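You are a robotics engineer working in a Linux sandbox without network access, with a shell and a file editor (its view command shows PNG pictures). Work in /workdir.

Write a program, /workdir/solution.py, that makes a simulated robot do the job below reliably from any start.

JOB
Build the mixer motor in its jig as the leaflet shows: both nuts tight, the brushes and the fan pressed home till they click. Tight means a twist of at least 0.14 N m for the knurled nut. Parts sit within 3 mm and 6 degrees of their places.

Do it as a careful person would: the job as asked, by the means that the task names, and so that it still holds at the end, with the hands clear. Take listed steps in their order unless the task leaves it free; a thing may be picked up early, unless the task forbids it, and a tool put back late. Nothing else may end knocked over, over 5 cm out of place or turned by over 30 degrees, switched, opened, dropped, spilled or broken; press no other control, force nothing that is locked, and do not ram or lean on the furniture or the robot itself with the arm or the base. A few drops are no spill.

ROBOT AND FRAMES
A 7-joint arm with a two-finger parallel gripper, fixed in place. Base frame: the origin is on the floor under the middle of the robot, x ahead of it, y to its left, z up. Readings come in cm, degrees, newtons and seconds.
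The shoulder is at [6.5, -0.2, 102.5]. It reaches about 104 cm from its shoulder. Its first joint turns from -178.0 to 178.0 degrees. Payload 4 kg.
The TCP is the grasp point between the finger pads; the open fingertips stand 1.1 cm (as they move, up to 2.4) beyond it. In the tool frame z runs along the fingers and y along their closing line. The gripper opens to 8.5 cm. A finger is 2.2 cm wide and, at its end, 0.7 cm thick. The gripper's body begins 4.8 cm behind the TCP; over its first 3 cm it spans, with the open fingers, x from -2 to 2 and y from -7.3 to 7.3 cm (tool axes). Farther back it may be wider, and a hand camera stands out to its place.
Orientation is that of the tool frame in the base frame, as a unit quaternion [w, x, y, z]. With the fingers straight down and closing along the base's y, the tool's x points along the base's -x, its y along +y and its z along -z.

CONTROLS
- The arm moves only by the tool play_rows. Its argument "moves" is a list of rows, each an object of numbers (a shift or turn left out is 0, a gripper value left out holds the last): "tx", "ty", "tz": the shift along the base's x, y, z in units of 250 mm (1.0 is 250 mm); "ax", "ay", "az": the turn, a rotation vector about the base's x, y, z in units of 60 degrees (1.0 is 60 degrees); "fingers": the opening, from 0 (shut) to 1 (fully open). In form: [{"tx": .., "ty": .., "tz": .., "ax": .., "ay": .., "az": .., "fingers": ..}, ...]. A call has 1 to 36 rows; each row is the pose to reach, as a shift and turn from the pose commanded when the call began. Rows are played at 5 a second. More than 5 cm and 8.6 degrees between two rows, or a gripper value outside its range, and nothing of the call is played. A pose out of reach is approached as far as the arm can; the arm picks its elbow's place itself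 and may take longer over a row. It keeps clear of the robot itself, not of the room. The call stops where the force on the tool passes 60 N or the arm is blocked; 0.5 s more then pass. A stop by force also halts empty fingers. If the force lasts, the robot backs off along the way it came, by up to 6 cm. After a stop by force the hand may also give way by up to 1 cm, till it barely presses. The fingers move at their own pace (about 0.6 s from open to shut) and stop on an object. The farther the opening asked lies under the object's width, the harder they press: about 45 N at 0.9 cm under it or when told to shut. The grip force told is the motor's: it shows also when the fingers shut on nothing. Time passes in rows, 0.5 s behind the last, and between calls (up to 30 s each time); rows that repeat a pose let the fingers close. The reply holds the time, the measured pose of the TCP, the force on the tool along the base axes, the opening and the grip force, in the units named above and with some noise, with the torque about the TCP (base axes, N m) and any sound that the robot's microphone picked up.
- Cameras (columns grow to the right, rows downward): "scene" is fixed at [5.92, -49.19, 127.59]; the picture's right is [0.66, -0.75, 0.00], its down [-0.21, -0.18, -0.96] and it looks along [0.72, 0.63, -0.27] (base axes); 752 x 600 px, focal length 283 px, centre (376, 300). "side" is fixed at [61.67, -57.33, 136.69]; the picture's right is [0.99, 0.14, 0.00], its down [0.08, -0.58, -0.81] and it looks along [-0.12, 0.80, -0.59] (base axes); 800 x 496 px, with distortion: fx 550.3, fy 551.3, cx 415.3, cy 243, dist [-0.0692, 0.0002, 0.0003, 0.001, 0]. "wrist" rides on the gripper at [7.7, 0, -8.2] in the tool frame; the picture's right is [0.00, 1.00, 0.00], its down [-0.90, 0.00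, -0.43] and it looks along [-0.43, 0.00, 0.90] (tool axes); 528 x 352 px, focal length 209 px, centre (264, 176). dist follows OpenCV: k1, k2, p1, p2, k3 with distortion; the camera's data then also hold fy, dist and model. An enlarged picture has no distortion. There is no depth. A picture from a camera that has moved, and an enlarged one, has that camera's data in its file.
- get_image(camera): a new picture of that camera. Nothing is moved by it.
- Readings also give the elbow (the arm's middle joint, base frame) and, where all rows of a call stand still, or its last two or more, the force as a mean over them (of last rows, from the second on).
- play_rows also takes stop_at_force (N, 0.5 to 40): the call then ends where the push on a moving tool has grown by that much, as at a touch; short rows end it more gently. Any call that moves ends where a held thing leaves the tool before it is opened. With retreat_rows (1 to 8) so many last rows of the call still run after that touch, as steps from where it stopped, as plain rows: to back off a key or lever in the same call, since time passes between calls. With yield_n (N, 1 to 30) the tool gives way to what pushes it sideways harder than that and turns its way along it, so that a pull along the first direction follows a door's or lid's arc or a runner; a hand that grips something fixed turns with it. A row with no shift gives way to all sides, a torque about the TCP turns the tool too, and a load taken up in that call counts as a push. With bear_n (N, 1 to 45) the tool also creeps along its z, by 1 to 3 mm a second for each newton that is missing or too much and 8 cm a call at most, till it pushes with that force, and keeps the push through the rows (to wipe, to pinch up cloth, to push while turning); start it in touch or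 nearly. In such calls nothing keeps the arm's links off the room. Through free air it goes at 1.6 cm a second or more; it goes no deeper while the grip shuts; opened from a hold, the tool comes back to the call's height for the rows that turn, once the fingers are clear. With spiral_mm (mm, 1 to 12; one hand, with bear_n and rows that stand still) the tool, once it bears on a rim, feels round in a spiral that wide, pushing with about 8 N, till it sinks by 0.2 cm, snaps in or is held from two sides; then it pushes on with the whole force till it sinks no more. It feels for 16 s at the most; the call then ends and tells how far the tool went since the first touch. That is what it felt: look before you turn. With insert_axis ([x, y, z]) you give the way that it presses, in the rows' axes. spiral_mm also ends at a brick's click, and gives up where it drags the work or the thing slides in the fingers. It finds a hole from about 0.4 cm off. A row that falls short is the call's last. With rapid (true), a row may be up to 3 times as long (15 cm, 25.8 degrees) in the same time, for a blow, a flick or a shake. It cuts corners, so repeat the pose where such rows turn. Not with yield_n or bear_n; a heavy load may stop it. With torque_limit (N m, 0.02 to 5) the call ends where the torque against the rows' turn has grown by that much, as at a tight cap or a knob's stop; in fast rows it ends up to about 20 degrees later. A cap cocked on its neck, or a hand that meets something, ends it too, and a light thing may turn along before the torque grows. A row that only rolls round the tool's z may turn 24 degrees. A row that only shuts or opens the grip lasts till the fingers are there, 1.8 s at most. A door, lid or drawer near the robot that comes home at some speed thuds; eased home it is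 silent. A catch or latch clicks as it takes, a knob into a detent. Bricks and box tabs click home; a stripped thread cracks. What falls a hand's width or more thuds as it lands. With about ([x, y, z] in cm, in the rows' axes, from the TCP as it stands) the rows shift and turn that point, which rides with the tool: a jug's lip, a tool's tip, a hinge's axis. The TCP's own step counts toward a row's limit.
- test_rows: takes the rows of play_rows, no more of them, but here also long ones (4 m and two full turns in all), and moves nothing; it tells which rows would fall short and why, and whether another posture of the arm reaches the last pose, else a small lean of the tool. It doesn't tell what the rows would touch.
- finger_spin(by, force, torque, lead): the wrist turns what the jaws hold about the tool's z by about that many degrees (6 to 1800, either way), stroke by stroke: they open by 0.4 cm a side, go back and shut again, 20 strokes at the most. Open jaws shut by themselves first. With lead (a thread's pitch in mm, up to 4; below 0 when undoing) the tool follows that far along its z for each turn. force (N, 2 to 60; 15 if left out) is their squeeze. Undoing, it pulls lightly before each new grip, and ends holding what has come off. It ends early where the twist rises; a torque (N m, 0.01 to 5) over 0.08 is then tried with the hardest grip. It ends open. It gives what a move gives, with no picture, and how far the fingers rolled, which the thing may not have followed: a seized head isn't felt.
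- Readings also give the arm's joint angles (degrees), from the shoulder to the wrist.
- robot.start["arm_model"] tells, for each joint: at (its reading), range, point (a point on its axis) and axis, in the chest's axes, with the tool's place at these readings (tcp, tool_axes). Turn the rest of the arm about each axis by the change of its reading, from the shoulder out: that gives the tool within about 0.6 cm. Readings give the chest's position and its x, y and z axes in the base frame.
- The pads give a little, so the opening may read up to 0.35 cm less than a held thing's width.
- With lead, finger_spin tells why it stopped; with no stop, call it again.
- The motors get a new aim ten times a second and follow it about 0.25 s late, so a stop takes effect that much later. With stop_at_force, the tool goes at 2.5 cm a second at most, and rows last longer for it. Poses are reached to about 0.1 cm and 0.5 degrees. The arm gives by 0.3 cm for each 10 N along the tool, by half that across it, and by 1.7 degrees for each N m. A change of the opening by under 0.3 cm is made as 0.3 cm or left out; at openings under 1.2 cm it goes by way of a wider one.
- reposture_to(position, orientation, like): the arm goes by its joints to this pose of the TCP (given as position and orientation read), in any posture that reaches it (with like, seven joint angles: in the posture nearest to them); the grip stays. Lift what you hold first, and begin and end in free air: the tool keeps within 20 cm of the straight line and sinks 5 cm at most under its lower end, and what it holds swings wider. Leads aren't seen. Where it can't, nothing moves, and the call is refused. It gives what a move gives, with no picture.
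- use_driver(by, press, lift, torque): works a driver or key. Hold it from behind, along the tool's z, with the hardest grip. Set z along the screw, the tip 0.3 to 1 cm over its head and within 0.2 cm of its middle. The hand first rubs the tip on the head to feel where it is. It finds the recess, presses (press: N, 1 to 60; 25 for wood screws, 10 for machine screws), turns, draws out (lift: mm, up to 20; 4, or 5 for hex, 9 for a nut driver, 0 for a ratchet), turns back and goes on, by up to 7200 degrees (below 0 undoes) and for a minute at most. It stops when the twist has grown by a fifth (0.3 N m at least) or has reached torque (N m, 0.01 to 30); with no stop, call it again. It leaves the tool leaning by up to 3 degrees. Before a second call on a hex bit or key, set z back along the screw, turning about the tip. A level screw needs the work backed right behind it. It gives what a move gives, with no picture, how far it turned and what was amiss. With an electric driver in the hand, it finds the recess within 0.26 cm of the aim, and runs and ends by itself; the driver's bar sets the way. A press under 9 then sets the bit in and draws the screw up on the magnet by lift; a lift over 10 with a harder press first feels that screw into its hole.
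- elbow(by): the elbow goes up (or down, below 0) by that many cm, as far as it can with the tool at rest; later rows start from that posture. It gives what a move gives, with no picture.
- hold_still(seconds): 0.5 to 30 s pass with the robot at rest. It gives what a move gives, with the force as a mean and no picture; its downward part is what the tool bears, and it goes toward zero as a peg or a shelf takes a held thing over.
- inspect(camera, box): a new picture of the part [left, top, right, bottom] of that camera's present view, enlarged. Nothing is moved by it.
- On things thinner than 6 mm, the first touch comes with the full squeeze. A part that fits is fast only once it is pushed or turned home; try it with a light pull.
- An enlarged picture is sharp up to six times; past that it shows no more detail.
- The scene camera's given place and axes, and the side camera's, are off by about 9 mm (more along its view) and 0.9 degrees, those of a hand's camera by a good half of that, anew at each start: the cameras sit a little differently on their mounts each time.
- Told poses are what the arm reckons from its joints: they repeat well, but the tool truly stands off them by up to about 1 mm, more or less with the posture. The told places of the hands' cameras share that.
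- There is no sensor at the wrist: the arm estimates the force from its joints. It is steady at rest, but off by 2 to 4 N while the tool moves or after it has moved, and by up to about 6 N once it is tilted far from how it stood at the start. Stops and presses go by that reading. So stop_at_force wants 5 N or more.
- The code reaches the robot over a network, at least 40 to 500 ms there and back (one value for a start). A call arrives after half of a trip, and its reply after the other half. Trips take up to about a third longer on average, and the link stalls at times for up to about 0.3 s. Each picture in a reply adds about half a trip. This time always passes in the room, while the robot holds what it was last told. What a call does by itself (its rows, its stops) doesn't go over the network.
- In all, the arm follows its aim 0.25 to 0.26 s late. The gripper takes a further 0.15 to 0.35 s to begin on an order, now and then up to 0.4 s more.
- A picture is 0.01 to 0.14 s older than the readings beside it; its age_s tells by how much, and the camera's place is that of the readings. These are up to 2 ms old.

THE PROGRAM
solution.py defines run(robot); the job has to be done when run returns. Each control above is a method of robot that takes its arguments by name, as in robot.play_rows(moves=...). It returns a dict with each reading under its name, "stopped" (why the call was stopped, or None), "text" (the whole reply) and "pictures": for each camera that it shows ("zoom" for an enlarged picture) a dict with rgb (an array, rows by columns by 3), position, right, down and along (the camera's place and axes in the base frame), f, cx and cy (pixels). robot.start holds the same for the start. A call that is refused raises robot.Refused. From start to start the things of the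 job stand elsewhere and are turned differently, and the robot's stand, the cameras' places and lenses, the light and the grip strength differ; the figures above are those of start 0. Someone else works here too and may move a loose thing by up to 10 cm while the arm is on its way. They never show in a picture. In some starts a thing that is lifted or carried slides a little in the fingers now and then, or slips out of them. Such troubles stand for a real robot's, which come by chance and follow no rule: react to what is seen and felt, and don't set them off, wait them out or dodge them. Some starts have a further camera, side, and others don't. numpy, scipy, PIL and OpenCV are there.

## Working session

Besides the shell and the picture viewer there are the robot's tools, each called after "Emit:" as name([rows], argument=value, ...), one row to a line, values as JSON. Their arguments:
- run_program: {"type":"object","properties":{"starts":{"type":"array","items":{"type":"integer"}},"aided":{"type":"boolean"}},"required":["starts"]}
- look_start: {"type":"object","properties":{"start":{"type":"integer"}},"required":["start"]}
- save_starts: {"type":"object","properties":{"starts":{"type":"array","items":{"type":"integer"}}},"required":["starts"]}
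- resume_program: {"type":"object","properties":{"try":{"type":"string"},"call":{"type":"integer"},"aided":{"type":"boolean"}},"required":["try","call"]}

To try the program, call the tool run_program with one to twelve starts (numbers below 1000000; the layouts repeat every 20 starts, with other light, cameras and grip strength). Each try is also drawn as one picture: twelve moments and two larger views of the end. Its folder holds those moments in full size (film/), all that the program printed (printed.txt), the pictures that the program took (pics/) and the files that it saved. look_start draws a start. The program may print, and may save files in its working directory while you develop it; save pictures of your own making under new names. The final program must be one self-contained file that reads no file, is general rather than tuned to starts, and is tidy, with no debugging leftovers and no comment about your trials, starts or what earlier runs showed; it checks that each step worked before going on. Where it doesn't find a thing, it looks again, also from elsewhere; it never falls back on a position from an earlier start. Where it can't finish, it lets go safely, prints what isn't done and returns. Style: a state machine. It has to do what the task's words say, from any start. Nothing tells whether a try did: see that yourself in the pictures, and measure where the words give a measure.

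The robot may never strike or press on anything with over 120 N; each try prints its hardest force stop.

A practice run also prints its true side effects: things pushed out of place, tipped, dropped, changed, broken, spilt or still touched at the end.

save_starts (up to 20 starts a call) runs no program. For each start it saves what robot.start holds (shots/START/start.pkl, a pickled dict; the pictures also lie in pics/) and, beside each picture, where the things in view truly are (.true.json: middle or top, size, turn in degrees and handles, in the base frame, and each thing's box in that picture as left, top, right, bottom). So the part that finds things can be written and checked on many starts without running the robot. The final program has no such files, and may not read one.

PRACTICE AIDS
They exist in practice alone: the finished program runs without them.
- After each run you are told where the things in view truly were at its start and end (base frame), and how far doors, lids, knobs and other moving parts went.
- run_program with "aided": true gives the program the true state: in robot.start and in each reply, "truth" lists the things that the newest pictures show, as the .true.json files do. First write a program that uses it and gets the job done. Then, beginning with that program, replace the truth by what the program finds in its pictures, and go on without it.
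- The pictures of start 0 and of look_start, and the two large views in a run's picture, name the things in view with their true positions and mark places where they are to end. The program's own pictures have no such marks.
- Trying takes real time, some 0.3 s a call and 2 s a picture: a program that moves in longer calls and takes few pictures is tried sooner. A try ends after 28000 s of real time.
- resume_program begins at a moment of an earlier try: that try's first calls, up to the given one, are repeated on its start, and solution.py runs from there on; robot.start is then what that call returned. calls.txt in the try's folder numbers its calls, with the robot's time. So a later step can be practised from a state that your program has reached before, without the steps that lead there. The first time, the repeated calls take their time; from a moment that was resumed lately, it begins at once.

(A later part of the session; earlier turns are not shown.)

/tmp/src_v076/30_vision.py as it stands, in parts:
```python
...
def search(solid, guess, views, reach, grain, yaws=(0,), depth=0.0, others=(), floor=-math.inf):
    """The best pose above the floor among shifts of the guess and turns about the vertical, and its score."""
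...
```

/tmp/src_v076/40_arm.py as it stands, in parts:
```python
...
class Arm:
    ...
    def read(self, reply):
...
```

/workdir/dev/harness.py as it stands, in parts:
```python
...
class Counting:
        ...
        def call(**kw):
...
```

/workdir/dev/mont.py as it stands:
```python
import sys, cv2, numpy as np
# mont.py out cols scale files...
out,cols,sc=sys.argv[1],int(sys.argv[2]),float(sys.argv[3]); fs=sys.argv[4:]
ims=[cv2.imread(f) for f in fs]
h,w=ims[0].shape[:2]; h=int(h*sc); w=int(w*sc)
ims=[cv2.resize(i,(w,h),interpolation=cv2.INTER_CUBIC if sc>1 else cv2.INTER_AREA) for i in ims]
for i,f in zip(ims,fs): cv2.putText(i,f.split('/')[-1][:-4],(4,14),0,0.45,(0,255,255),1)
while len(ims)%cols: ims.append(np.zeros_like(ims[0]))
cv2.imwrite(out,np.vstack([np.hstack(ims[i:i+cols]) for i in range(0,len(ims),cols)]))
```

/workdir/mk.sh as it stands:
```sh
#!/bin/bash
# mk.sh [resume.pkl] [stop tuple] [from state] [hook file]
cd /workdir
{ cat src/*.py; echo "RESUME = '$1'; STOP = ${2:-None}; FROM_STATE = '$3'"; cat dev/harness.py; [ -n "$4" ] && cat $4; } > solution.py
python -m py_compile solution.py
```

View /workdir/runs/076_start403/film.png

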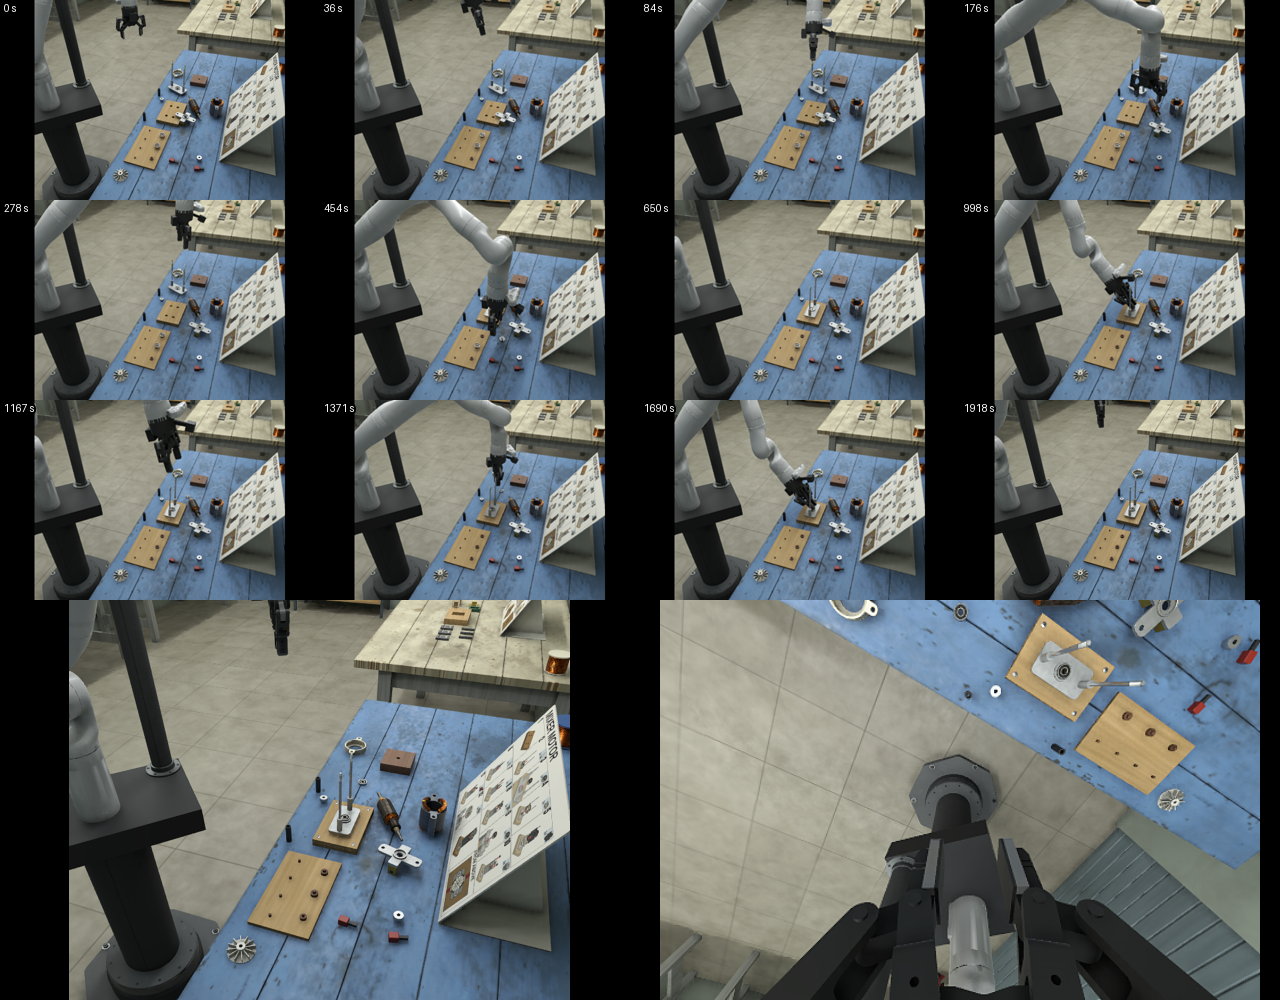

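```bash
cd /workdir && awk '$4=="inspect"{printf "%s(%s) ",$1,$2}' runs/076_start403/calls.txt | cut -c600-2400; echo; awk '$4=="inspect"{printf "%s(%s) ",$1,$2}' runs/076_start405/calls.txt | cut -c300-2000; cat dev/harness.py | head -80
```

```text
219.0) 138(220.7) 140(222.7) 142(225.3) 144(227.1) 146(229.1) 148(231.0) 150(232.8) 152(234.8) 154(236.8) 156(239.4) 158(241.3) 160(278.3) 162(282.8) 164(287.1) 170(293.8) 172(295.8) 174(301.2) 175(301.4) 182(306.6) 189(317.4) 191(322.3) 193(326.4) 195(331.4) 197(337.4) 201(342.4) 203(344.2) 209(363.8) 211(366.4) 213(368.2) 215(370.1) 217(371.9) 219(373.8) 221(375.6) 223(377.4) 225(379.3) 227(381.3) 229(383.9) 231(385.7) 233(387.6) 235(389.4) 237(391.3) 239(393.2) 241(395.8) 243(397.5) 245(400.1) 247(401.9) 249(403.8) 251(405.6) 253(407.5) 255(409.3) 257(411.3) 259(413.3) 261(415.9) 263(417.8) 265(454.0) 267(458.9) 269(466.4) 275(472.9) 277(475.0) 283(502.5) 285(508.8) 287(510.6) 290(519.6) 292(527.9) 294(542.2) 296(548.2) 298(556.4) 301(589.6) 303(592.0) 305(593.9) 307(595.5) 309(597.1) 311(598.8) 313(600.4) 315(602.2) 317(604.7) 319(607.3) 321(609.1) 323(611.0) 325(612.8) 327(614.7) 329(616.5) 331(618.5) 333(620.2) 335(622.9) 337(624.7) 339(626.5) 341(628.4) 343(630.2) 345(632.1) 347(633.9) 349(635.9) 352(656.1) 354(661.1) 357(670.5) 360(678.6) 362(680.5) 364(682.3) 366(684.1) 368(686.2) 370(688.1) 372(689.9) 374(691.8) 376(693.6) 378(695.6) 380(697.5) 382(699.3) 384(701.2) 386(703.2) 388(705.1) 390(707.1) 392(708.9) 394(710.7) 396(712.5) 398(714.4) 400(716.2) 402(718.0) 404(719.9) 406(721.7) 408(723.6) 410(725.5) 412(727.3) 414(761.5) 416(766.1) 418(771.7) 424(778.4) 426(780.2) 429(795.8) 430(795.9) 437(801.8) 439(803.7) 444(809.8) 449(815.9) 454(822.6) 459(829.2) 464(835.5) 469(841.8) 474(848.0) 479(854.4) 484(860.8) 489(867.2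) 494(873.2) 499(879.6) 504(886.0) 509(892.1) 514(898.7) 516(900.0) 519(916.9) 523(921.1) 528(928.4) 530(933.3) 532(940.5) 536(945.7) 538(947.6) 541(962.1) 542(962.2) 549(967.6) 551(969.5) 556(975.7) 561(982.4) 566(989.0) 571(995.5) 576(1002.1) 

05.6) 77(109.2) 79(112.8) 81(115.8) 84(123.6) 86(156.9) 88(162.5) 90(167.1) 95(174.1) 97(176.6) 99(182.3) 100(182.8) 106(188.4) 114(200.9) 116(205.9) 118(210.7) 120(216.1) 122(222.6) 126(228.6) 128(231.0) 130(246.6) 131(247.0) 138(253.6) 255(389.5) 257(394.5) 259(397.4) 261(402.8) 263(409.1) 266(414.0) 268(416.4) 271(427.0) 272(428.4) 278(434.1) 285(452.2) 287(458.0) 289(461.6) 291(467.0) 293(470.9) 296(476.5) 298(479.6) 301(496.1) 302(496.5) 308(502.2) 316(523.1) 318(526.9) 320(530.9) 322(537.3) 324(572.6) 327(577.7) 329(580.0) 331(600.1) 335(605.3) 340(614.6) 342(620.0) 344(628.2) 350(636.0) 352(638.3) 355(654.8) 356(655.2) 361(659.9) 365(671.3) 370(678.2) 375(685.0) 380(691.9) 385(699.0) 390(705.8) 395(712.7) 400(719.6) 404(724.5) 409(731.6) 414(738.5) 419(746.0) 424(752.6) 429(759.8) 434(766.8) 438(771.3) 440(779.1) 443(796.0) 447(801.0) 452(809.3) 454(814.7) 457(825.1) 462(832.3) 464(834.7) 467(850.5) 468(850.9) 472(854.7) 476(866.2) 481(873.0) 486(879.8) 491(886.8) 496(894.1) 501(901.0) 506(908.0) 511(914.8) 515(919.6) 520(926.7) 525(933.7) 529(938.6) 534(946.5) 540(955.3) 545(962.4) 550(969.4) 552(977.4) 555(992.7) 559(997.7) 564(1006.4) 566(1011.8) 568(1021.4) 572(1028.0) 574(1030.3) 578(1049.8) 579(1051.0) 586(1057.5) 590(1069.6) 595(1076.5) 600(1084.4) 605(1091.8) 610(1099.6) 615(1106.6) 620(1114.2) 625(1122.2) 629(1127.9) 635(1137.4) 640(1144.8) 646(1154.3) 651(1161.8) 656(1168.7) 661(1176.5) 666(1184.3) 668(1193.2) 671(1212.3) 675(1218.2) 680(1226.6) 682(1232.0) 684(1240.6) 690(1249.0) 692(1251.3) 695(1269.3) 696(1270.5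) 702(1275.8) 706(1287.8) 711(1295.1) 716(1302.9) 721(1310.5) 726(1318.1) 731(1325.9) 736(1333.9) 741(1341.9) 746(1349.6) 752(1359.1) 757(1367.3


# ======== development harness
import pickle, sys, types, time, traceback, os
LOG = {'n': 0, 'file': None, 'robot': None, 'truth': {}}
def fmt(v):
    if isinstance(v, (np.ndarray, list, tuple)) and len(v) and not isinstance(v[0], str): return np.array2string(np.asarray(v, float), precision=2, suppress_small=True).replace('\n', '')
    return f'{v:.2f}' if isinstance(v, float) else str(v)
def log(*a):
    with open('log.txt', 'a') as f: print(f"[{LOG['robot'].calls}]", *a, file=f)
def note(what, thing=None, placed=None, share=None, views=(), show=None, when=True, **kw):
    s = what
    if not when: return
    if what == 'stock': return stock(kw['job'], [t for t in kw['job'].bench.things if t.kind in KINDS and not hasattr(t, 'logged')])
    if thing is not None:
        s += f' {thing.kind} share {share:.2f} at {fmt(carry(placed, thing.solid.middle))} moved {fmt(carry(placed, thing.solid.middle) - thing.centre)} rot {fmt(rotvec(placed @ inv(thing.pose)))}'
        show = (views, [(thing.solid, placed)])
        if what in ('verified', 'located', 'traced') and 'truth' in LOG['robot'].start:
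            LOG['robot'].hold_still(seconds=0.5)
            T = [t for t in LOG['truth'].values() if NAMES.get(t['name']) == thing.kind]
            if T: t = min(T, key=lambda t: math.dist(t['centre'], carry(placed, thing.solid.middle))); s += f" TRUE {t['centre']} tilt {t['tilt']}"
    elif share is not None: kw['share'] = share
    if show:
        ims = []
        for v in show[0]:
            im = np.ascontiguousarray(v.rgb.copy())
            for solid, at in show[1]:
                job = LOG['job']
                others = job.bench.screens(at[:3, 3], thing) if job.bench else []
                others = [(a, b) for a, b in others if not (a.prisms is solid.prisms and apart(b, at) < 1)]
                e = v.visible(solid, at, others)
                for u, w in v.project(carry(at, e[:, :3])): cv2.circle(im, (int(u * 16), int(w * 16)), 12, (0, 255, 0), -1, cv2.LINE_AA, 4)
            ims.append(im)
        name = f"n{LOG['robot'].calls:04d}_{what.replace(' ', '')}.jpg"
        cv2.imwrite(name, np.hstack(ims)[..., ::-1], [cv2.IMWRITE_JPEG_QUALITY, 85])
    if what == 'push' and LOG.get('watch'):
        LOG['truth'].clear(); LOG['robot'].hold_still(seconds=0.5); kw['T'] = str([true(k) for k in LOG['watch']])
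    if what in ('census', 'free fit'): return
    log(s, ' '.join(f'{k}={fmt(v)}' for k, v in kw.items()))
class Counting:
    def __init__(self, robot, calls=0): self._r, self.calls, self.start, self.Refused = robot, calls, robot.start, robot.Refused
    def __getattr__(self, name):
        f = getattr(self._r, name)
        def call(**kw):
            r = f(**kw); self.calls += 1
            if r.get('stopped') and 'stop_at_force' not in kw: log('STOP', name, r['stopped'])
            if 'heard' in r['text']: log('HEARD', heard(r['text']))
            if 'joint angles' in r and (abs(r['joint angles'][4]) > 150 or abs(r['joint angles'][2]) > 95): log('JOINTS', r['joint angles'])
            if r.get('stopped') and 'stop_at_force' in kw and 'changed by as much' not in r['stopped']: log('STOP', r['stopped'])
            olds = list(LOG['truth'])
            for t in r.get('truth', []) or []:
                old = [k for k in olds if k[0] == t['name']]; job = LOG.get('job')
                if len(old) < sum(u['name'] == t['name'] for u in r['truth']) or len(old) < (KINDS[NAMES[t['name']]].count if NAMES.get(t['name']) in KINDS else 1): old = []
                if job and job.bench and old and min(math.dist(k[1], t['centre']) for k in old) > 0.6 and not (job.held and job.held.kind == NAMES.get(t['name'])) and math.dist(t['centre'][:2], job.jig.centre[:2]) > 6:
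                    log('MOVED', t['name'], t['centre'], t['tilt'], 'from', min((k[1] for k in old), key=lambda c: math.dist(c, t['centre'])), 'tcp', r.get('position'))
                for k in [k for k in LOG['truth'] if k[0] == t['name'] and math.dist(k[1], t['centre']) < 1]: del LOG['truth'][k]
                LOG['truth'][t['name'], tuple(t['centre'])] = t
            return r
        return call
def heard(text): return [l for l in text.split('\n') if any(k in l for k in ('sound', 'click', 'thud', 'heard'))]
def stock(job, new):
    T = truth_census(job)
    for a in new: a.logged = True
    def err(a): return min([np.linalg.norm(a.centre - t.centre) for t in T if t.kind == a.kind] or [99])
    log('stock', ' '.join(f'{a.kind[:4]}{err(a):.1f}' for a in new), 'missing', job.missing())
def surveyed(job): job.arm.read(job.arm.robot.hold_still(seconds=0.5))
NAMES = {"lower bracket": "lower bracket", "sealed bearing": "bearing", "mixer armature": "armature", "air baffle": "air baffle", "field coil": "field coil", "upper bracket": "upper bracket", "spacer sleeve": "sleeve", "knurled nut": "nut", "carbon brush": "brush", "cooling fan": "fan", "drilled block": "block", "parts board": "board", "leaflet": "leaflet"}
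def from_truth(t):
    kind = NAMES.get(t['name'])
    if not kind: return None
    R = turn(Z, t['yaw']); c = np.array(t['centre'], float)
    if kind == 'leaflet': return Thing(kind, pose(np.r_[c[:2], 72] - R @ Y * 9.65, R @ turn(X, 62.5)))
    if kind == 'brush': R = turn(Z, t['yaw'] + 90)
    elif t['tilt'] > 5: R = R @ turn(X, t['tilt'])
    return Thing(kind, pose(c - R @ SOLIDS[kind].middle, R))
def truth_census(job): return [x for x in map(from_truth, LOG['truth'].values()) if x]
if 'census' not in globals(): census = truth_census
def load_chart(U, d):
    c = Chart.__new__(Chart); c.views, o = U(open(d + '/chart.pkl', 'rb')).load(); c.open = [p.astype(np.float32) for p in o]; c.ground = [hue_map(v, 'table', 'wood') for v in c.views]
    return c
```

View /workdir/runs/076_start405/film.png

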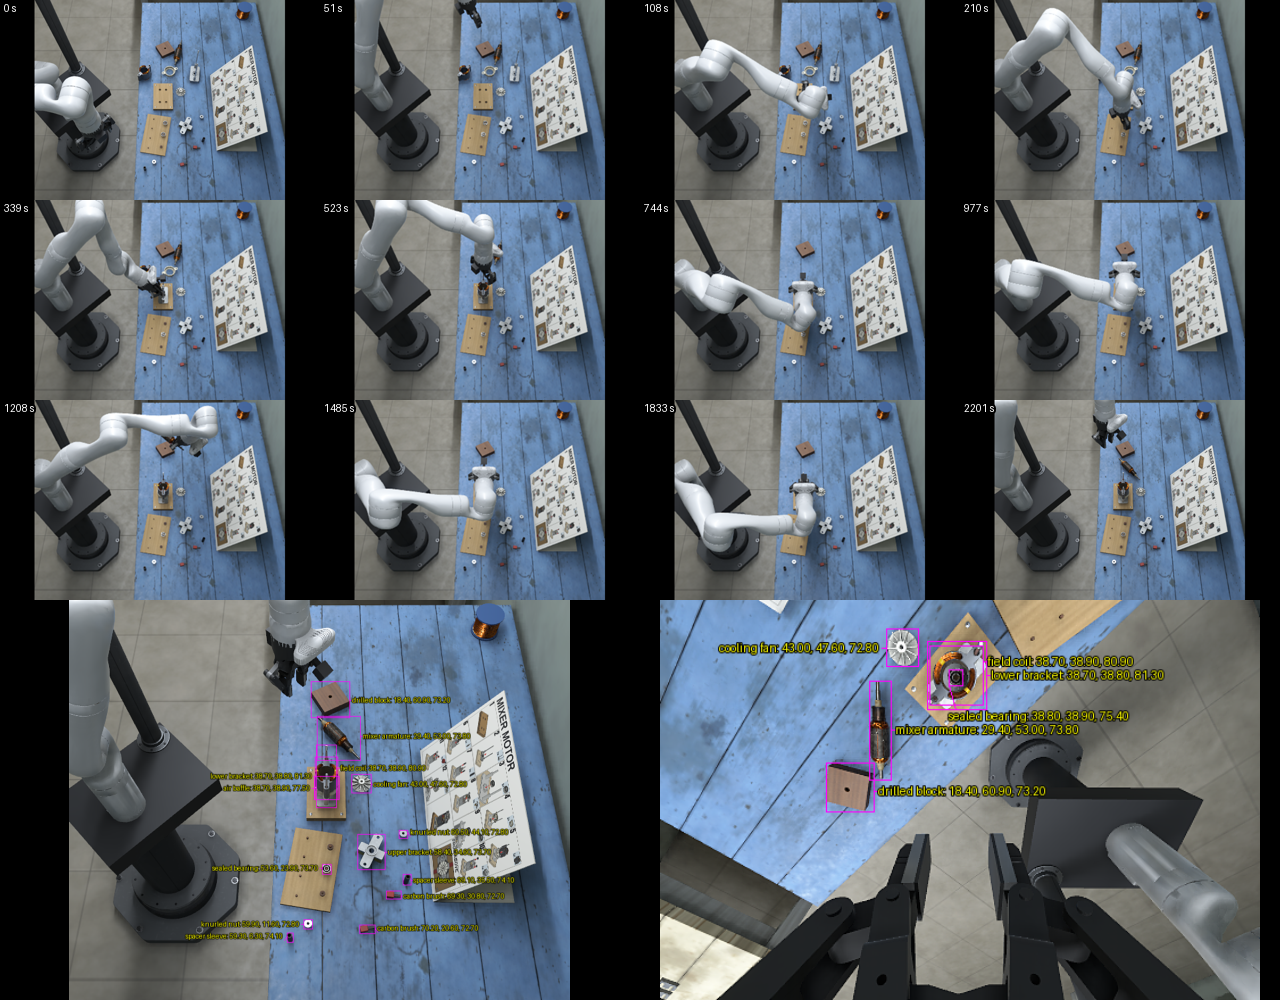

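```bash
cd /workdir && sed -n 80,140p dev/harness.py; P=runs/076_start403/pics; Q=runs/076_start405/pics; python dev/mont.py /tmp/m1.png 4 0.6 $P/{275,277,283,285,287,290,292,294,296,298,352,354}_zoom.png $Q/{128,130,131,138,255,257}_zoom.png; ./mk.sh "" 2
```

```text
    return c
class P(pickle.Pickler):
    def persistent_id(self, o):
        if isinstance(o, Counting): return 'robot'
        if isinstance(o, Chart):
            if not os.path.exists('chart.pkl'):
                with open('chart.pkl', 'wb') as f: P(f).dump((o.views, [p.astype(np.float16) for p in o.open]))
            return 'chart'
        if isinstance(o, type) and o.__name__ in globals() and globals()[o.__name__] is o and o.__module__ == Thing.__module__: return 'class ' + o.__name__
        if isinstance(o, Solid) : return 'solid ' + [k for k, v in SOLIDS.items() if v.prisms is o.prisms][0]
class U(pickle.Unpickler):
    def persistent_load(self, i):
        if i == 'chart': return load_chart(U, '/workdir/runs/' + os.path.dirname(RESUME.split()[0]))
        return LOG['robot'] if i == 'robot' else globals()[i[6:]] if i.startswith('class') else SOLIDS[i[6:]]
View.__getstate__ = lambda self: {**self.__dict__, 'blurred': {}, 'fields': {}}
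def run(robot):
    LOG['robot'] = r = Counting(robot)
    if RESUME:
        global STOP
        job, state, r.calls = min((U(open('/workdir/runs/' + f, 'rb')).load() for f in RESUME.split()), key=lambda s: math.dist(s[0].arm.tool[:3, 3], robot.start['position']))
        if isinstance(STOP, int): STOP = (len(job.done) + STOP, 'choose')
        state = FROM_STATE or state
        for k, v in dict(reason=None, entering=False, fast=True, mends=0, unsure=False, shares=[0.4], origin=None, first_chart=None).items(): job.__dict__.setdefault(k, v)
        job.arm.__dict__.setdefault('gripping', job.held is not None)
        for t in (job.bench.things if job.bench else []): t.__dict__.setdefault('misses', 0); t.__dict__.setdefault('cornered', False); t.__dict__.setdefault('rolled', False); t.__dict__.setdefault('carbon', math.inf)
    else: job, state = Job(r), 'survey'
    LOG['job'] = job; t0 = time.time()
    try:
        if 'hook' in globals(): state = hook(job, state)
        while state:
            log('==', state, STEPS[min(len(job.done), 13)].title, f't={time.time() - t0:.0f}')
            with open(f's{r.calls:04d}_{len(job.done)}_{state}.pkl', 'wb') as f: P(f).dump((job, state, r.calls))
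            if STOP and (len(job.done), state) == STOP: break
            state = job.advance(state) if hasattr(job, 'advance') else getattr(job, state)()
    except Exception:
        log(traceback.format_exc()[-900:])
    print('done', len(job.done), state, job.reason)
def side(job, point, name, half=3.0, cam='side'):
    p = pickle.load(open(f'/workdir/shots/{START}/start.pkl', 'rb'))['pictures'][cam]
    q = carry(inv(camera_pose(p)), point); u, v = q[:2] / q[2] * p['f'] + (p['cx'], p['cy']); h = max(half * p['f'] / q[2], 40)
    z = LOG['robot'].inspect(camera=cam, box=[int(u - 1.6 * h), int(v - h), int(u + 1.6 * h), int(v + h)])['pictures']['zoom']
    cv2.imwrite(name + '.jpg', z['rgb'][..., ::-1])
def true(kind): return [(t['centre'], t['tilt']) for t in LOG['truth'].values() if NAMES.get(t['name']) == kind]
START = 0[ WARN:0@0.075] global loadsave.cpp:275 findDecoder imread_('runs/076_start403/pics/352_zoom.png'): can't open/read file: check file path/integrity
[ WARN:0@0.075] global loadsave.cpp:275 findDecoder imread_('runs/076_start403/pics/354_zoom.png'): can't open/read file: check file path/integrity
[ WARN:0@0.081] global loadsave.cpp:275 findDecoder imread_('runs/076_start405/pics/130_zoom.png'): can't open/read file: check file path/integrity
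[ WARN:0@0.081] global loadsave.cpp:275 findDecoder imread_('runs/076_start405/pics/131_zoom.png'): can't open/read file: check file path/integrity
[ WARN:0@0.081] global loadsave.cpp:275 findDecoder imread_('runs/076_start405/pics/138_zoom.png'): can't open/read file: check file path/integrity
[ WARN:0@0.081] global loadsave.cpp:275 findDecoder imread_('runs/076_start405/pics/255_zoom.png'): can't open/read file: check file path/integrity
[ WARN:0@0.081] global loadsave.cpp:275 findDecoder imread_('runs/076_start405/pics/257_zoom.png'): can't open/read file: check file path/integrity
Traceback (most recent call last):
  File "/workdir/dev/mont.py", line 6, in <module>
    ims=[cv2.resize(i,(w,h),interpolation=cv2.INTER_CUBIC if sc>1 else cv2.INTER_AREA) for i in ims]
         ~~~~~~~~~~^^^^^^^^^^^^^^^^^^^^^^^^^^^^^^^^^^^^^^^^^^^^^^^^^^^^^^^^^^^^^^^^^^^
cv2.error: OpenCV(4.12.0) /io/opencv/modules/imgproc/src/resize.cpp:4208: error: (-215:Assertion failed) !ssize.empty() in function 'resize'
```

View /tmp/m1.png

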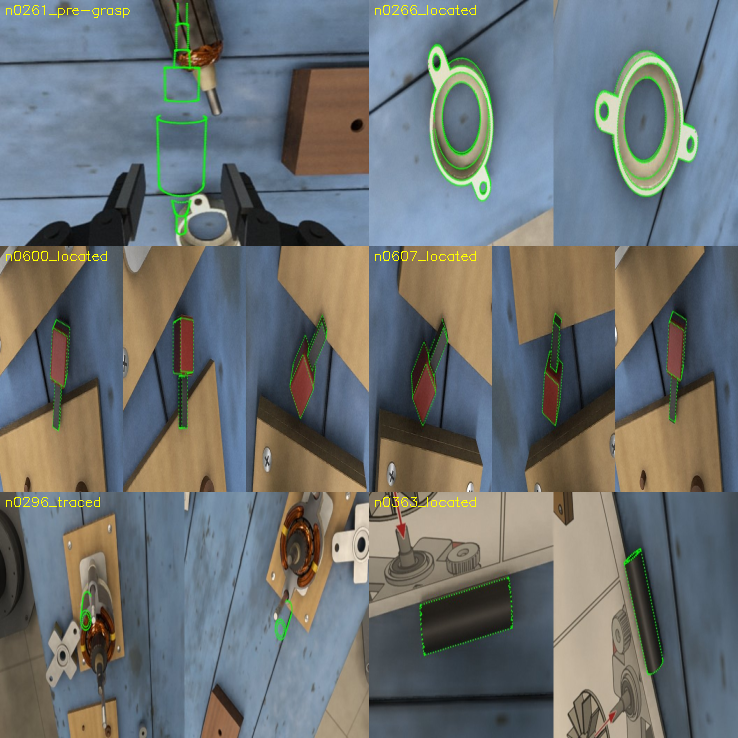

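```bash
cd /workdir && ./mk.sh "" "(2,'choose')"; ls runs/076_start403/pics/*.png | xargs -n1 basename | tr '\n' ' ' | sed 's/_zoom.png//g' | cut -c1-1200; echo;  ls runs/076_start405/pics/*.png | xargs -n1 basename | tr '\n' ' ' | sed 's/_zoom.png//g' | cut -c1-500; grep -c inspect runs/076_start40[35]/calls.txt; head -5 runs/076_start403/calls.txt;  head -5 runs/076_start405/calls.txt
```

```text
000_scene.png 000_side.png 000_wrist.png 033 035 037 040 042 044 047 049 051 054 056 058 061 063 065 068 070 072 075 077 079 082 084 086 089 091 093 096 1000 1005 1007 100 1013 1015 1017 1019 1021 1023 1025 1027 1029 1031 1033 1035 1037 1039 103 1041 1043 1045 1047 1049 1051 1053 1055 1057 1059 1061 1063 1065 1067 1069 1071 1073 1077 1079 107 1082 1083 1090 1092 1097 1102 1107 110 1112 1117 1122 1127 1132 1137 1143 1148 114 1153 1158 1163 1168 1170 1173 1177 1182 1184 1186 118 1190 1192 1196 1197 1204 1206 120 1211 1216 1221 1226 1231 1236 1241 1246 124 1251 1256 1261 1266 1272 1277 127 1282 1284 1287 1291 129 132 134 137 140 142 145 147 150 154 156 158 160 163 165 167 169 171 173 176 178 180 182 184 186 189 191 193 195 197 199 202 204 206 208 210 212 215 217 219 226 228 230 231 238 246 248 250 253 255 259 262 269 271 273 275 277 279 281 283 285 287 290 292 294 296 298 300 302 304 306 308 310 313 315 317 319 321 323 325 328 330 332 338 340 347 349 351 355 357 359 362 364 368 370 372 374 376 378 380 382 384 386 388 390 392 394 397 399 401 403 405 407 409 411 413 415 417 421 423 426 429 431 433 435 438 440 442 444 446 448 450 452 454 456 458 460 462 464 466 468 470 472 474 476 479 48

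000_scene.png 000_side.png 000_wrist.png 006 008 010 013 015 017 020 022 025 027 030 032 034 037 039 041 044 046 049 051 053 056 058 061 063 065 068 070 073 075 079 082 086 089 093 095 098 1000 1004 1006 1007 1008 1012 1013 1018 1021 1023 1026 1028 102 1031 1032 1037 1041 1046 1051 1056 105 1061 1066 1072 1077 107 1081 1087 1092 1097 1102 1107 110 1112 1116 1118 1121 1125 1131 1133 1135 1140 1142 1145 1146 1150 1154 1159 115 1164 1169 1174 1180 1185 118 1190 1194 1201 1206 120 1211 1217 121 1222
runs/076_start403/calls.txt:407
runs/076_start405/calls.txt:303
1 1.4 s play_rows
2 7.1 s play_rows
3 7.2 s inspect
4 9.0 s play_rows
5 9.0 s inspect
1 0.9 s play_rows
2 8.7 s reposture_to
3 14.2 s play_rows
4 14.4 s inspect
5 16.5 s play_rows
```

```bash
cd /workdir && cat > dev/pic.py <<'E'
# pic.py run_dir call... -> picture files of those inspect calls
import sys,glob,os
d='/workdir/runs/'+sys.argv[1]
calls=[int(l.split()[0]) for l in open(d+'/calls.txt') if l.split()[-1]=='inspect']
pics=sorted(glob.glob(d+'/pics/*_zoom.png'),key=lambda f:int(os.path.basename(f).split('_')[0]))
m=dict(zip(calls,pics)); print(' '.join(m[int(c)] for c in sys.argv[2:]))
E
python dev/mont.py /tmp/m1.png 4 0.6 $(python dev/pic.py 076_start403 201 203 265 267 269 275 277 283 285 287 290 292 294 296 298 352 354 357) $(python dev/pic.py 076_start405 128 130 131 138 255 257)
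```

```text
(no output)
```

View /tmp/m1.png

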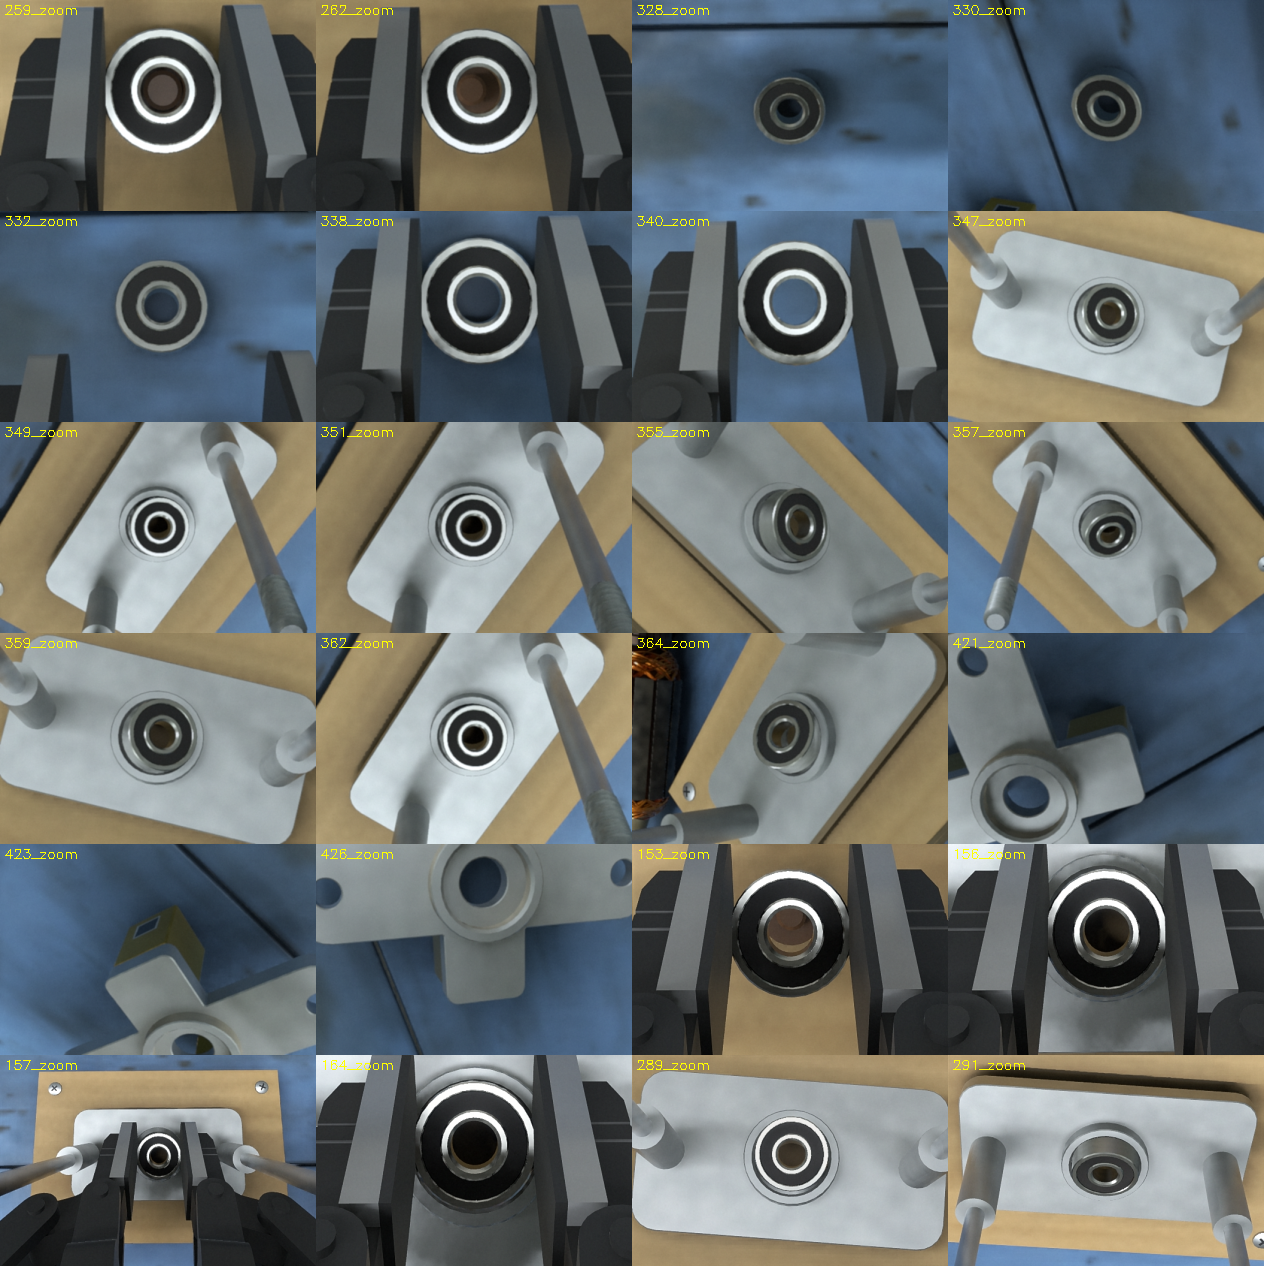

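```bash
cd /workdir && sed -i "s/if STOP and (len(job.done), state) == STOP: break/if STOP and ((len(job.done), state) == STOP or (len(job.done), state) in STOP): break/" dev/harness.py && ./mk.sh "" "[(2,'choose'),(1,'trace')]"
```

```text
(no output)
```

Emit:
run_program(starts=[403,405])

```text
start 403: the program ran to its end; ended at 312 s after 237 calls; force stops 0; side effects: none; picture: runs/077_start403/film.png
truly, at the start (base frame, cm): lower bracket middle [20.1, 60.5, 80.3], turned -160.0 degrees; sealed bearing middle [46.5, 38.8, 73.7], turned -45.0 degrees; mixer armature middle [37.5, 59.9, 73.8], turned 75.0 degrees; air baffle middle [5.9, 68.6, 72.8], turned -45.0 degrees; field coil middle [43.4, 67.3, 75.6], turned 142.0 degrees; upper bracket middle [42.4, 52.0, 73.7], turned -149.0 degrees; sealed bearing middle [50.8, 34.5, 73.7], turned -45.0 degrees; spacer sleeve middle [19.5, 50.3, 74.1], turned -149.0 degrees; spacer sleeve middle [33.4, 36.5, 74.1], turned -144.0 degrees; knurled nut middle [24.2, 49.5, 72.8], turned -159.0 degrees; carbon brush middle [59.4, 37.2, 72.7], turned -50.0 degrees; knurled nut middle [62.6, 46.0, 72.8], turned -173.0 degrees; carbon brush middle [66.2, 43.6, 72.7], turned -30.0 degrees; cooling fan middle [56.3, 18.0, 72.8], turned -105.0 degrees; drilled block middle [18.2, 74.8, 73.2], turned -45.0 degrees
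truly, at the end (base frame, cm): lower bracket middle [35.2, 49.4, 81.3], turned 135.0 degrees; sealed bearing middle [35.2, 49.4, 75.2], turned -58.0 degrees; mixer armature middle [37.5, 59.9, 73.8], turned 75.0 degrees; air baffle middle [5.9, 68.6, 72.8], turned -45.0 degrees; field coil middle [43.4, 67.3, 75.6], turned 142.0 degrees; upper bracket middle [68.1, 22.5, 73.7], turned -150.0 degrees; sealed bearing middle [50.8, 34.5, 73.7], turned -45.0 degrees; spacer sleeve middle [19.5, 50.3, 74.1], turned -149.0 degrees; spacer sleeve middle [33.4, 36.5, 74.1], turned -144.0 degrees; knurled nut middle [24.2, 49.5, 72.8], turned -159.0 degrees; carbon brush middle [59.4, 37.2, 72.7], turned -50.0 degrees; knurled nut middle [62.6, 46.0, 72.8], turned -173.0 degrees; carbon brush middle [66.2, 43.6, 72.7], turned -30.0 degrees; cooling fan middle [56.3, 18.0, 72.8], turned -105.0 degrees; parts board middle [48.3, 32.1, 73.0], turned -45.0 degrees; leaflet middle [58.1, 73.5, 85.3], turned -44.0 degrees
done 2 choose None

start 405: the program ran to its end; ended at 485 s after 326 calls; force stops 0; side effects: none; picture: runs/077_start405/film.png
truly, at the start (base frame, cm): lower bracket middle [41.2, 60.5, 80.3], turned 128.0 degrees; sealed bearing middle [50.1, 28.8, 73.7], turned -54.0 degrees; mixer armature middle [25.2, 64.6, 73.8], turned -149.0 degrees; air baffle middle [30.4, 52.4, 72.8], turned 67.0 degrees; field coil middle [22.7, 40.9, 75.6], turned 92.0 degrees; upper bracket middle [58.4, 34.6, 73.7], turned -72.0 degrees; sealed bearing middle [53.6, 23.9, 73.7], turned -54.0 degrees; spacer sleeve middle [69.1, 35.5, 74.1], turned -17.0 degrees; spacer sleeve middle [59.3, 6.3, 74.1], turned 33.0 degrees; knurled nut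 middle [59.9, 11.6, 72.8], turned -49.0 degrees; carbon brush middle [69.3, 30.8, 72.7], turned -53.0 degrees; knurled nut middle [60.5, 44.1, 72.8], turned 42.0 degrees; carbon brush middle [70.2, 20.6, 72.7], turned -33.0 degrees; cooling fan middle [43.0, 47.6, 72.8], turned -117.0 degrees; parts board middle [50.8, 21.9, 73.0], turned -54.0 degrees
truly, at the end (base frame, cm): lower bracket middle [38.8, 38.8, 81.3], turned 135.0 degrees; sealed bearing middle [38.9, 38.9, 75.4], turned -43.0 degrees; mixer armature middle [25.2, 64.6, 73.8], turned -149.0 degrees; air baffle middle [30.4, 52.4, 72.8], turned 67.0 degrees; field coil middle [22.7, 40.9, 75.6], turned 92.0 degrees; upper bracket middle [58.4, 34.6, 73.7], turned -72.0 degrees; sealed bearing middle [53.6, 23.9, 73.7], turned -54.0 degrees; spacer sleeve middle [69.1, 35.5, 74.1], turned -17.0 degrees; spacer sleeve middle [59.3, 6.3, 74.1], turned 33.0 degrees; knurled nut middle [59.9, 11.6, 72.8], turned -49.0 degrees; carbon brush middle [69.3, 30.8, 72.7], turned -53.0 degrees; knurled nut middle [60.5, 44.1, 72.8], turned 42.0 degrees; carbon brush middle [70.2, 20.6, 72.7], turned -33.0 degrees; cooling fan middle [43.0, 47.6, 72.8], turned -117.0 degrees; parts board middle [50.8, 21.9, 73.0], turned -54.0 degrees; leaflet middle [69.0, 58.0, 85.3], turned -46.0 degrees
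done 2 choose the lower bearing is not fast
```

```bash
cd /workdir && ./lg 077 405 80 330 "xxxx" 170 | grep -v "push" | head -60; grep push runs/077_start405/log.txt | sed 's/ sound=.*//' | awk 'NR<=14 || NR%6==0' | cut -c1-110; ./lg 077 403 195 240 xxx 150 | tail -32
```

```text
[84] calibrated jig=[38.9 38.9 71.99] misfit=0.02
[84] == take_stock lower bracket t=54
[84] leaflet score=1.6622558
[84] stock boar99.0 bloc99.0 arma99.0 fiel99.0 lowe99.0 uppe99.0 air 99.0 fan99.0 slee99.0 nut99.0 slee99.0 bear99.0 bear99.0 nut99.0 brus99.0 brus99.0 missing []
[84] == choose lower bracket t=84
[88] located lower bracket share 0.61 at [41.4 60.65 80.35] moved [0.1 -0.03 -0.21] rot [0.1 -0.08 0.18] flat=True
[88] grasp kind=lower bracket staging=False pitch=5 hold=[-3.9 0.09 16.13] polar=[56.73 68.79 88.13 -1.6 -4.87 -18.52]
[90] pre-grasp lower bracket share 0.66 at [41.35 60.58 80.37] moved [-0.05 -0.07 0.02] rot [0.12 0. -0.11] 
[92] closed width=0.55 want=0.58 force=[0.1 1.3 0.6] err=[0.02 0.01 0.01]
[93] in hand lower bracket share 0.68 at [41.33 60.6 80.38] moved [-0.02 0.02 0.01] rot [0.03 0.06 -0.05] by=0.09 slid=[-0.04 -0.01 -0.03] turn=[0.12 -0.07 -0.01]
[95] in hand lower bracket share 0.70 at [41.39 60.6 84.34] moved [0.1 0.04 3.94] rot [0.06 -0.4 -0.07] by=0.02 slid=[0.01 0.01 -0.01] turn=[0.06 -0.03 -0.05]
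[95] placing cost=0.00 drop=0 polar=[45.38 50.74 89.09 0.02 -4.88 -0.34]
[95] convey costs=[40.69 174.87 187.6 68.36 56.74 54.82 71.55] stop=[45.38 50.74 91.09 0.02 -4.88 -0.34]
[96] == aim lower bracket t=109
[97] in hand lower bracket share 0.72 at [38.86 38.91 83.3] moved [-2.51 -21.64 -1.1] rot [-0.55 0.38 6.41] by=0.01 slid=[0. 0. -0.01] turn=[-0. -0. 0.03]
[98] anchor x=[0.02 -0.01 -0.01 -0. 0. 0.03] share=0.67
[104] aimed gap=0.20 off=[-0.08 -0. 0.02]
[105] in hand lower bracket share 0.71 at [38.87 38.89 82.28] moved [0.03 -0.01 -1.02] rot [0.12 -0.05 0.4] by=0.01 slid=[0. -0. -0.] turn=[-0.01 0.01 -0.01]
[107] inserted short=0.04 force=[-0.9 -0.2 0.6] off=[0.01 0.01 0.04]
[114] anchor x=[0.01 0. -0.02 -0. 0. 0.02] share=0.85
[114] anchor x=[0.07 0.05 0.04 0.01 -0.03 -0.03] share=0.81
[114] verified lower bracket share 0.65 at [38.92 38.91 81.41] moved [0.02 0.01 0.07] rot [0.11 -0.13 0.01] local=[-0.01 -0.05 0.07] tilt=0.17
[114] == choose lower bearing t=123
[118] located bearing share 0.62 at [50.31 28.87 73.74] moved [0.01 -0.03 0.] rot [0. -0. -3.71] flat=True
[118] grasp kind=bearing staging=False pitch=35 hold=[-0.46 -0.34 2.78] polar=[33.08 52.31 76.17 -0. -35. 0.]
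[120] pre-grasp bearing share 0.76 at [50.41 28.88 73.73] moved [0.1 0.02 -0.01] rot [-0. -0.01 0.] 
[125] closed width=2.21 want=2.20 force=[-0.1 -0.2 2.9] err=[-0.06 0.02 -0.06]
[126] in hand bearing share 0.83 at [50.33 28.92 73.7] moved [-0.08 0.03 -0.04] rot [0.11 0.01 -0.02] by=0.06 slid=[-0.05 -0. -0.03] turn=[-0. 0.02 -0.]
[128] in hand bearing share 0.84 at [50.38 28.9 77.71] moved [0.04 0. 3.98] rot [-0.18 0.43 0.01] by=0.02 slid=[0.01 0. 0.01] turn=[0. -0.48 -0.]
[128] placing cost=0.47 drop=0.27 polar=[49.8 50.42 77.41 -2.89 -35.38 -4.84]
[128] convey costs=[153.57 194.88 195.63 178.03 204.54 237.07 294.42] stop=[49.8 50.42 79.01 -2.89 -35.38 -4.84]
[129] == aim lower bearing t=152
[130] in hand bearing share 0.83 at [38.98 38.95 76.64] moved [-11.38 10.1 -1.11] rot [0.68 -1.33 11.03] by=0.03 slid=[-0.04 0. -0.01] turn=[-0. 1.06 0.]
[131] anchor x=[0.03 0.01 0.02 0.02 -0.02 0.08] share=0.70
[136] aimed gap=0.20 off=[0.03 -0.01 0.08]
[137] in hand bearing share 0.86 at [39.04 38.91 75.71] moved [0.06 -0.03 -0.91] rot [0.31 0.48 0.39] by=0.01 slid=[-0.02 0. -0.] turn=[-0.01 0.43 0.]
[139] inserted short=0.53 force=[1.8 0.4 4.] off=[0.09 -0.01 0.53]
[162] == seat lower bearing t=182
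[194] seated aside=0 left=0.41
[208] seated aside=0.65 left=0.55
[221] seated aside=-0.65 left=0.19
[249] STOP play_rows stopped in row 2: the held thing left the tool; the commanded pose is now the measured one
[250] seated aside=0 left=0.34
[257] anchor x=[0.03 0.1 -0.03 0. -0.01 0.11] share=0.56
[257] anchor x=[-0.09 -0.08 0.02 0.02 -0.01 0.18] share=0.65
[257] verified bearing share 0.63 at [39.01 39. 75.11] moved [0.08 0.08 0.06] rot [2.25 -1.71 0.] local=[0. -0.13 1.76] tilt=2.85
[257] TROUBLE in verify: the lower bearing is not fast 
[257] == seat lower bearing t=262
[272] seated aside=0.65 left=0.51
[287] seated aside=-0.65 left=0.17
[319] seated aside=0 left=0.33
[326] anchor x=[0.06 0.05 -0.02 0. -0.01 0.09] share=0.57
[326] anchor x=[-0.07 -0.07 0.02 0.02 -0.01 0.17] share=0.66
[326] verified bearing share 0.65 at [39.01 38.99 75.1] moved [0.07 0.07 0.06] rot [1.67 -1.62 -0.] local=[-0. -0.11 1.76] tilt=2.35
[326] == choose air baffle t=330
[139] push short=0.53 off=[-0.09  0.01 -0.  ] force=[1.8 0.4 4. ]
[140] push short=0.52 off=[-0.08  0.03 -0.  ] force=[1.4 0.5 6.7]
[141] push short=0.51 off=[-0.07  0.03 -0.  ] force=[ 1.2 -1.5 12.1]
[142] push short=0.50 off=[-0.07  0.03 -0.  ] force=[ 1.2 -3.3 15.6]
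[143] push short=0.50 off=[-0.    0.09  0.  ] force=[ 1.2 -3.2 16.1]
[144] push short=0.50 off=[0.03 0.02 0.  ] force=[ 1.2 -3.3 16.1]
[145] push short=0.50 off=[-0.   -0.06 -0.  ] force=[ 1.3 -3.2 16. ]
[146] push short=0.50 off=[-0.06 -0.07 -0.  ] force=[ 2.5 -2.2 15.7]
[147] push short=0.50 off=[-0.13 -0.05 -0.  ] force=[ 3.6 -1.  14.9]
[148] push short=0.50 off=[-0.15  0.03 -0.  ] force=[ 4.3 -1.9 14.8]
[149] push short=0.52 off=[-0.07  0.04 -0.  ] force=[ 4.8 -1.6 15.8]
[150] push short=0.49 off=[ 0.09 -0.02  0.  ] force=[ 3.8 -2.  16.6]
[151] push short=0.48 off=[0.23 0.02 0.  ] force=[ 2.1 -2.5 16.7]
[152] push short=0.49 off=[ 0.27 -0.13  0.  ] force=[-0.7 -0.2 16. ]
[156] push short=0.48 off=[-0.24  0.1  -0.  ] force=[ 1.9  0.3 18.2]
[168] push short=0.49 off=[-0.02 -0.08 -0.  ] force=[ 0.7 -0.1  7.9]
[174] push short=0.45 off=[-0.01 -0.09 -0.  ] force=[-3.5 -2.9 33.4]
[180] push short=0.44 off=[-0.04 -0.13 -0.  ] force=[-4.2  1.4 38.9]
[186] push short=0.42 off=[0.18 0.   0.  ] force=[-3.4 -1.9 40. ]
[192] push short=0.42 off=[-0.13  0.16 -0.  ] force=[ 0.8  1.3 39.1]
[202] push short=0.61 off=[-0.   -0.02 -0.  ] force=[-0.5 -0.4 15.7]
[212] push short=0.33 off=[-0.    0.01  0.  ] force=[1.2 0.5 3.5]
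[218] push short=0.21 off=[ 0.04 -0.03  0.  ] force=[-6.1 -6.  31.2]
[228] push short=0.46 off=[ 0.01 -0.06 -0.  ] force=[-1.7 -1.4 16.3]
[234] push short=0.37 off=[ 0.02 -0.03  0.  ] force=[-7.  -4.9 40. ]
[240] push short=0.34 off=[-0.   -0.11 -0.  ] force=[-8.4 -1.1 39.9]
[246] push short=0.34 off=[ 0.12 -0.15  0.  ] force=[-16.6   3.7  40.3]
[264] push short=0.55 off=[ 0.01 -0.01  0.  ] force=[-3.2 -2.  18.3]
[270] push short=0.52 off=[0.02 0.   0.  ] force=[-9.9 -8.4 43.8]
[280] push short=0.22 off=[-0.02 -0.03 -0.  ] force=[-1.8 -2.1 21.3]
[286] push short=0.17 off=[ 0.02 -0.02  0.  ] force=[-7.8 -9.2 48. ]
[296] push short=0.38 off=[-0.   -0.01 -0.  ] force=[-3.5 -3.3 24.7]
[302] push short=0.33 off=[0.09 0.08 0.  ] force=[ -9.1 -10.5  48.4]
[308] push short=0.33 off=[-0.06  0.09 -0.  ] force=[-10.3 -10.2  50.2]
[314] push short=0.33 off=[-0.01 -0.18 -0.  ] force=[-13.6  -8.1  48.6]
[195] push short=0.32 off=[0.01 -0.04 -0.] force=[-0.5 -1.6 5.7] sound=[]
[196] push short=0.17 off=[0.02 -0. 0.] force=[-0.8 -2.2 6.6] sound=[]
[197] push short=0.16 off=[0.02 0.01 0.] force=[-1.8 -5.3 12.1] sound=[]
[198] push short=0.03 off=[-0.04 -0.04 -0.] force=[-1.3 -3.9 11.9] sound=[]
[199] push short=0.02 off=[-0.04 -0.04 -0.] force=[-1.4 -5.6 15.7] sound=[]
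[200] push short=0.01 off=[-0.03 -0.02 -0.] force=[-1.5 -5.7 20.] sound=[]
[201] push short=0.01 off=[-0.03 -0.02 -0.] force=[-2.3 -6.8 23.5] sound=[]
[202] seated aside=0 left=0.01
[208] anchor x=[0.03 0.14 -0.04 -0. -0. -0.01] share=0.53
[208] anchor x=[-0. 0.06 -0.01 0. 0. 0.18] share=0.60
[208] verified bearing share 0.77 at [35.16 49.37 75.04] moved [0.03 0.02 -0.02] rot [0.5 -0.63 -0.] local=[0. 0.04 1.68] tilt=0.81
[208] == choose air baffle t=223
```

```bash
cd /workdir && cat > /tmp/t21.py <<'E'
import glob,re
for f in sorted(glob.glob('runs/0[5-7]*/log.txt')):
    L=open(f).read().split('\n'); on=False; out=[]; last=None
    for l in L:
        if '==' in l:
            on='lower bearing' in l
            if on and '== seat' in l and last: out.append('P'+last); last=None
        if not on: continue
        m=re.search(r'closed .*err=(.*)',l)
        if m: out.append('err'+m[1])
        m=re.search(r'inserted short=(\S+) .*off=\[(\S+ \S+)',l)
        if m: out.append('I'+m[1]+'('+m[2]+')'); n=0
        m=re.search(r'push short=(\S+)',l)
        if m: n+=1; last=m[1]+'x%d'%n
        m=re.search(r'seated aside=(\S+) left=(\S+)',l)
        if m: out.append('S'+(m[1]+':' if m[1]!='0' else '')+m[2]); last=None
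        m=re.search(r'verified bearing share (\S+).*local=(.*) tilt=(\S+)',l)
        if m: out.append('V'+m[1]+m[2]+m[3])
    if any(o[0]=='V' for o in out): print(f[5:17].replace('start',''),' '.join(out))
E
python /tmp/t21.py | cut -c1-200; python dev/mont.py /tmp/m1.png 2 1 runs/077_start405/n0131_anchor.jpg runs/077_start405/n0137_inhand.jpg;  python dev/mont.py /tmp/m2.png 1 1 runs/077_start405/n0326_verified.jpg
```

```text
Traceback (most recent call last):
  File "/tmp/t21.py", line 14, in <module>
    if m: n+=1; last=m[1]+'x%d'%n
          ^
NameError: name 'n' is not defined. Did you mean: 'on'?
```

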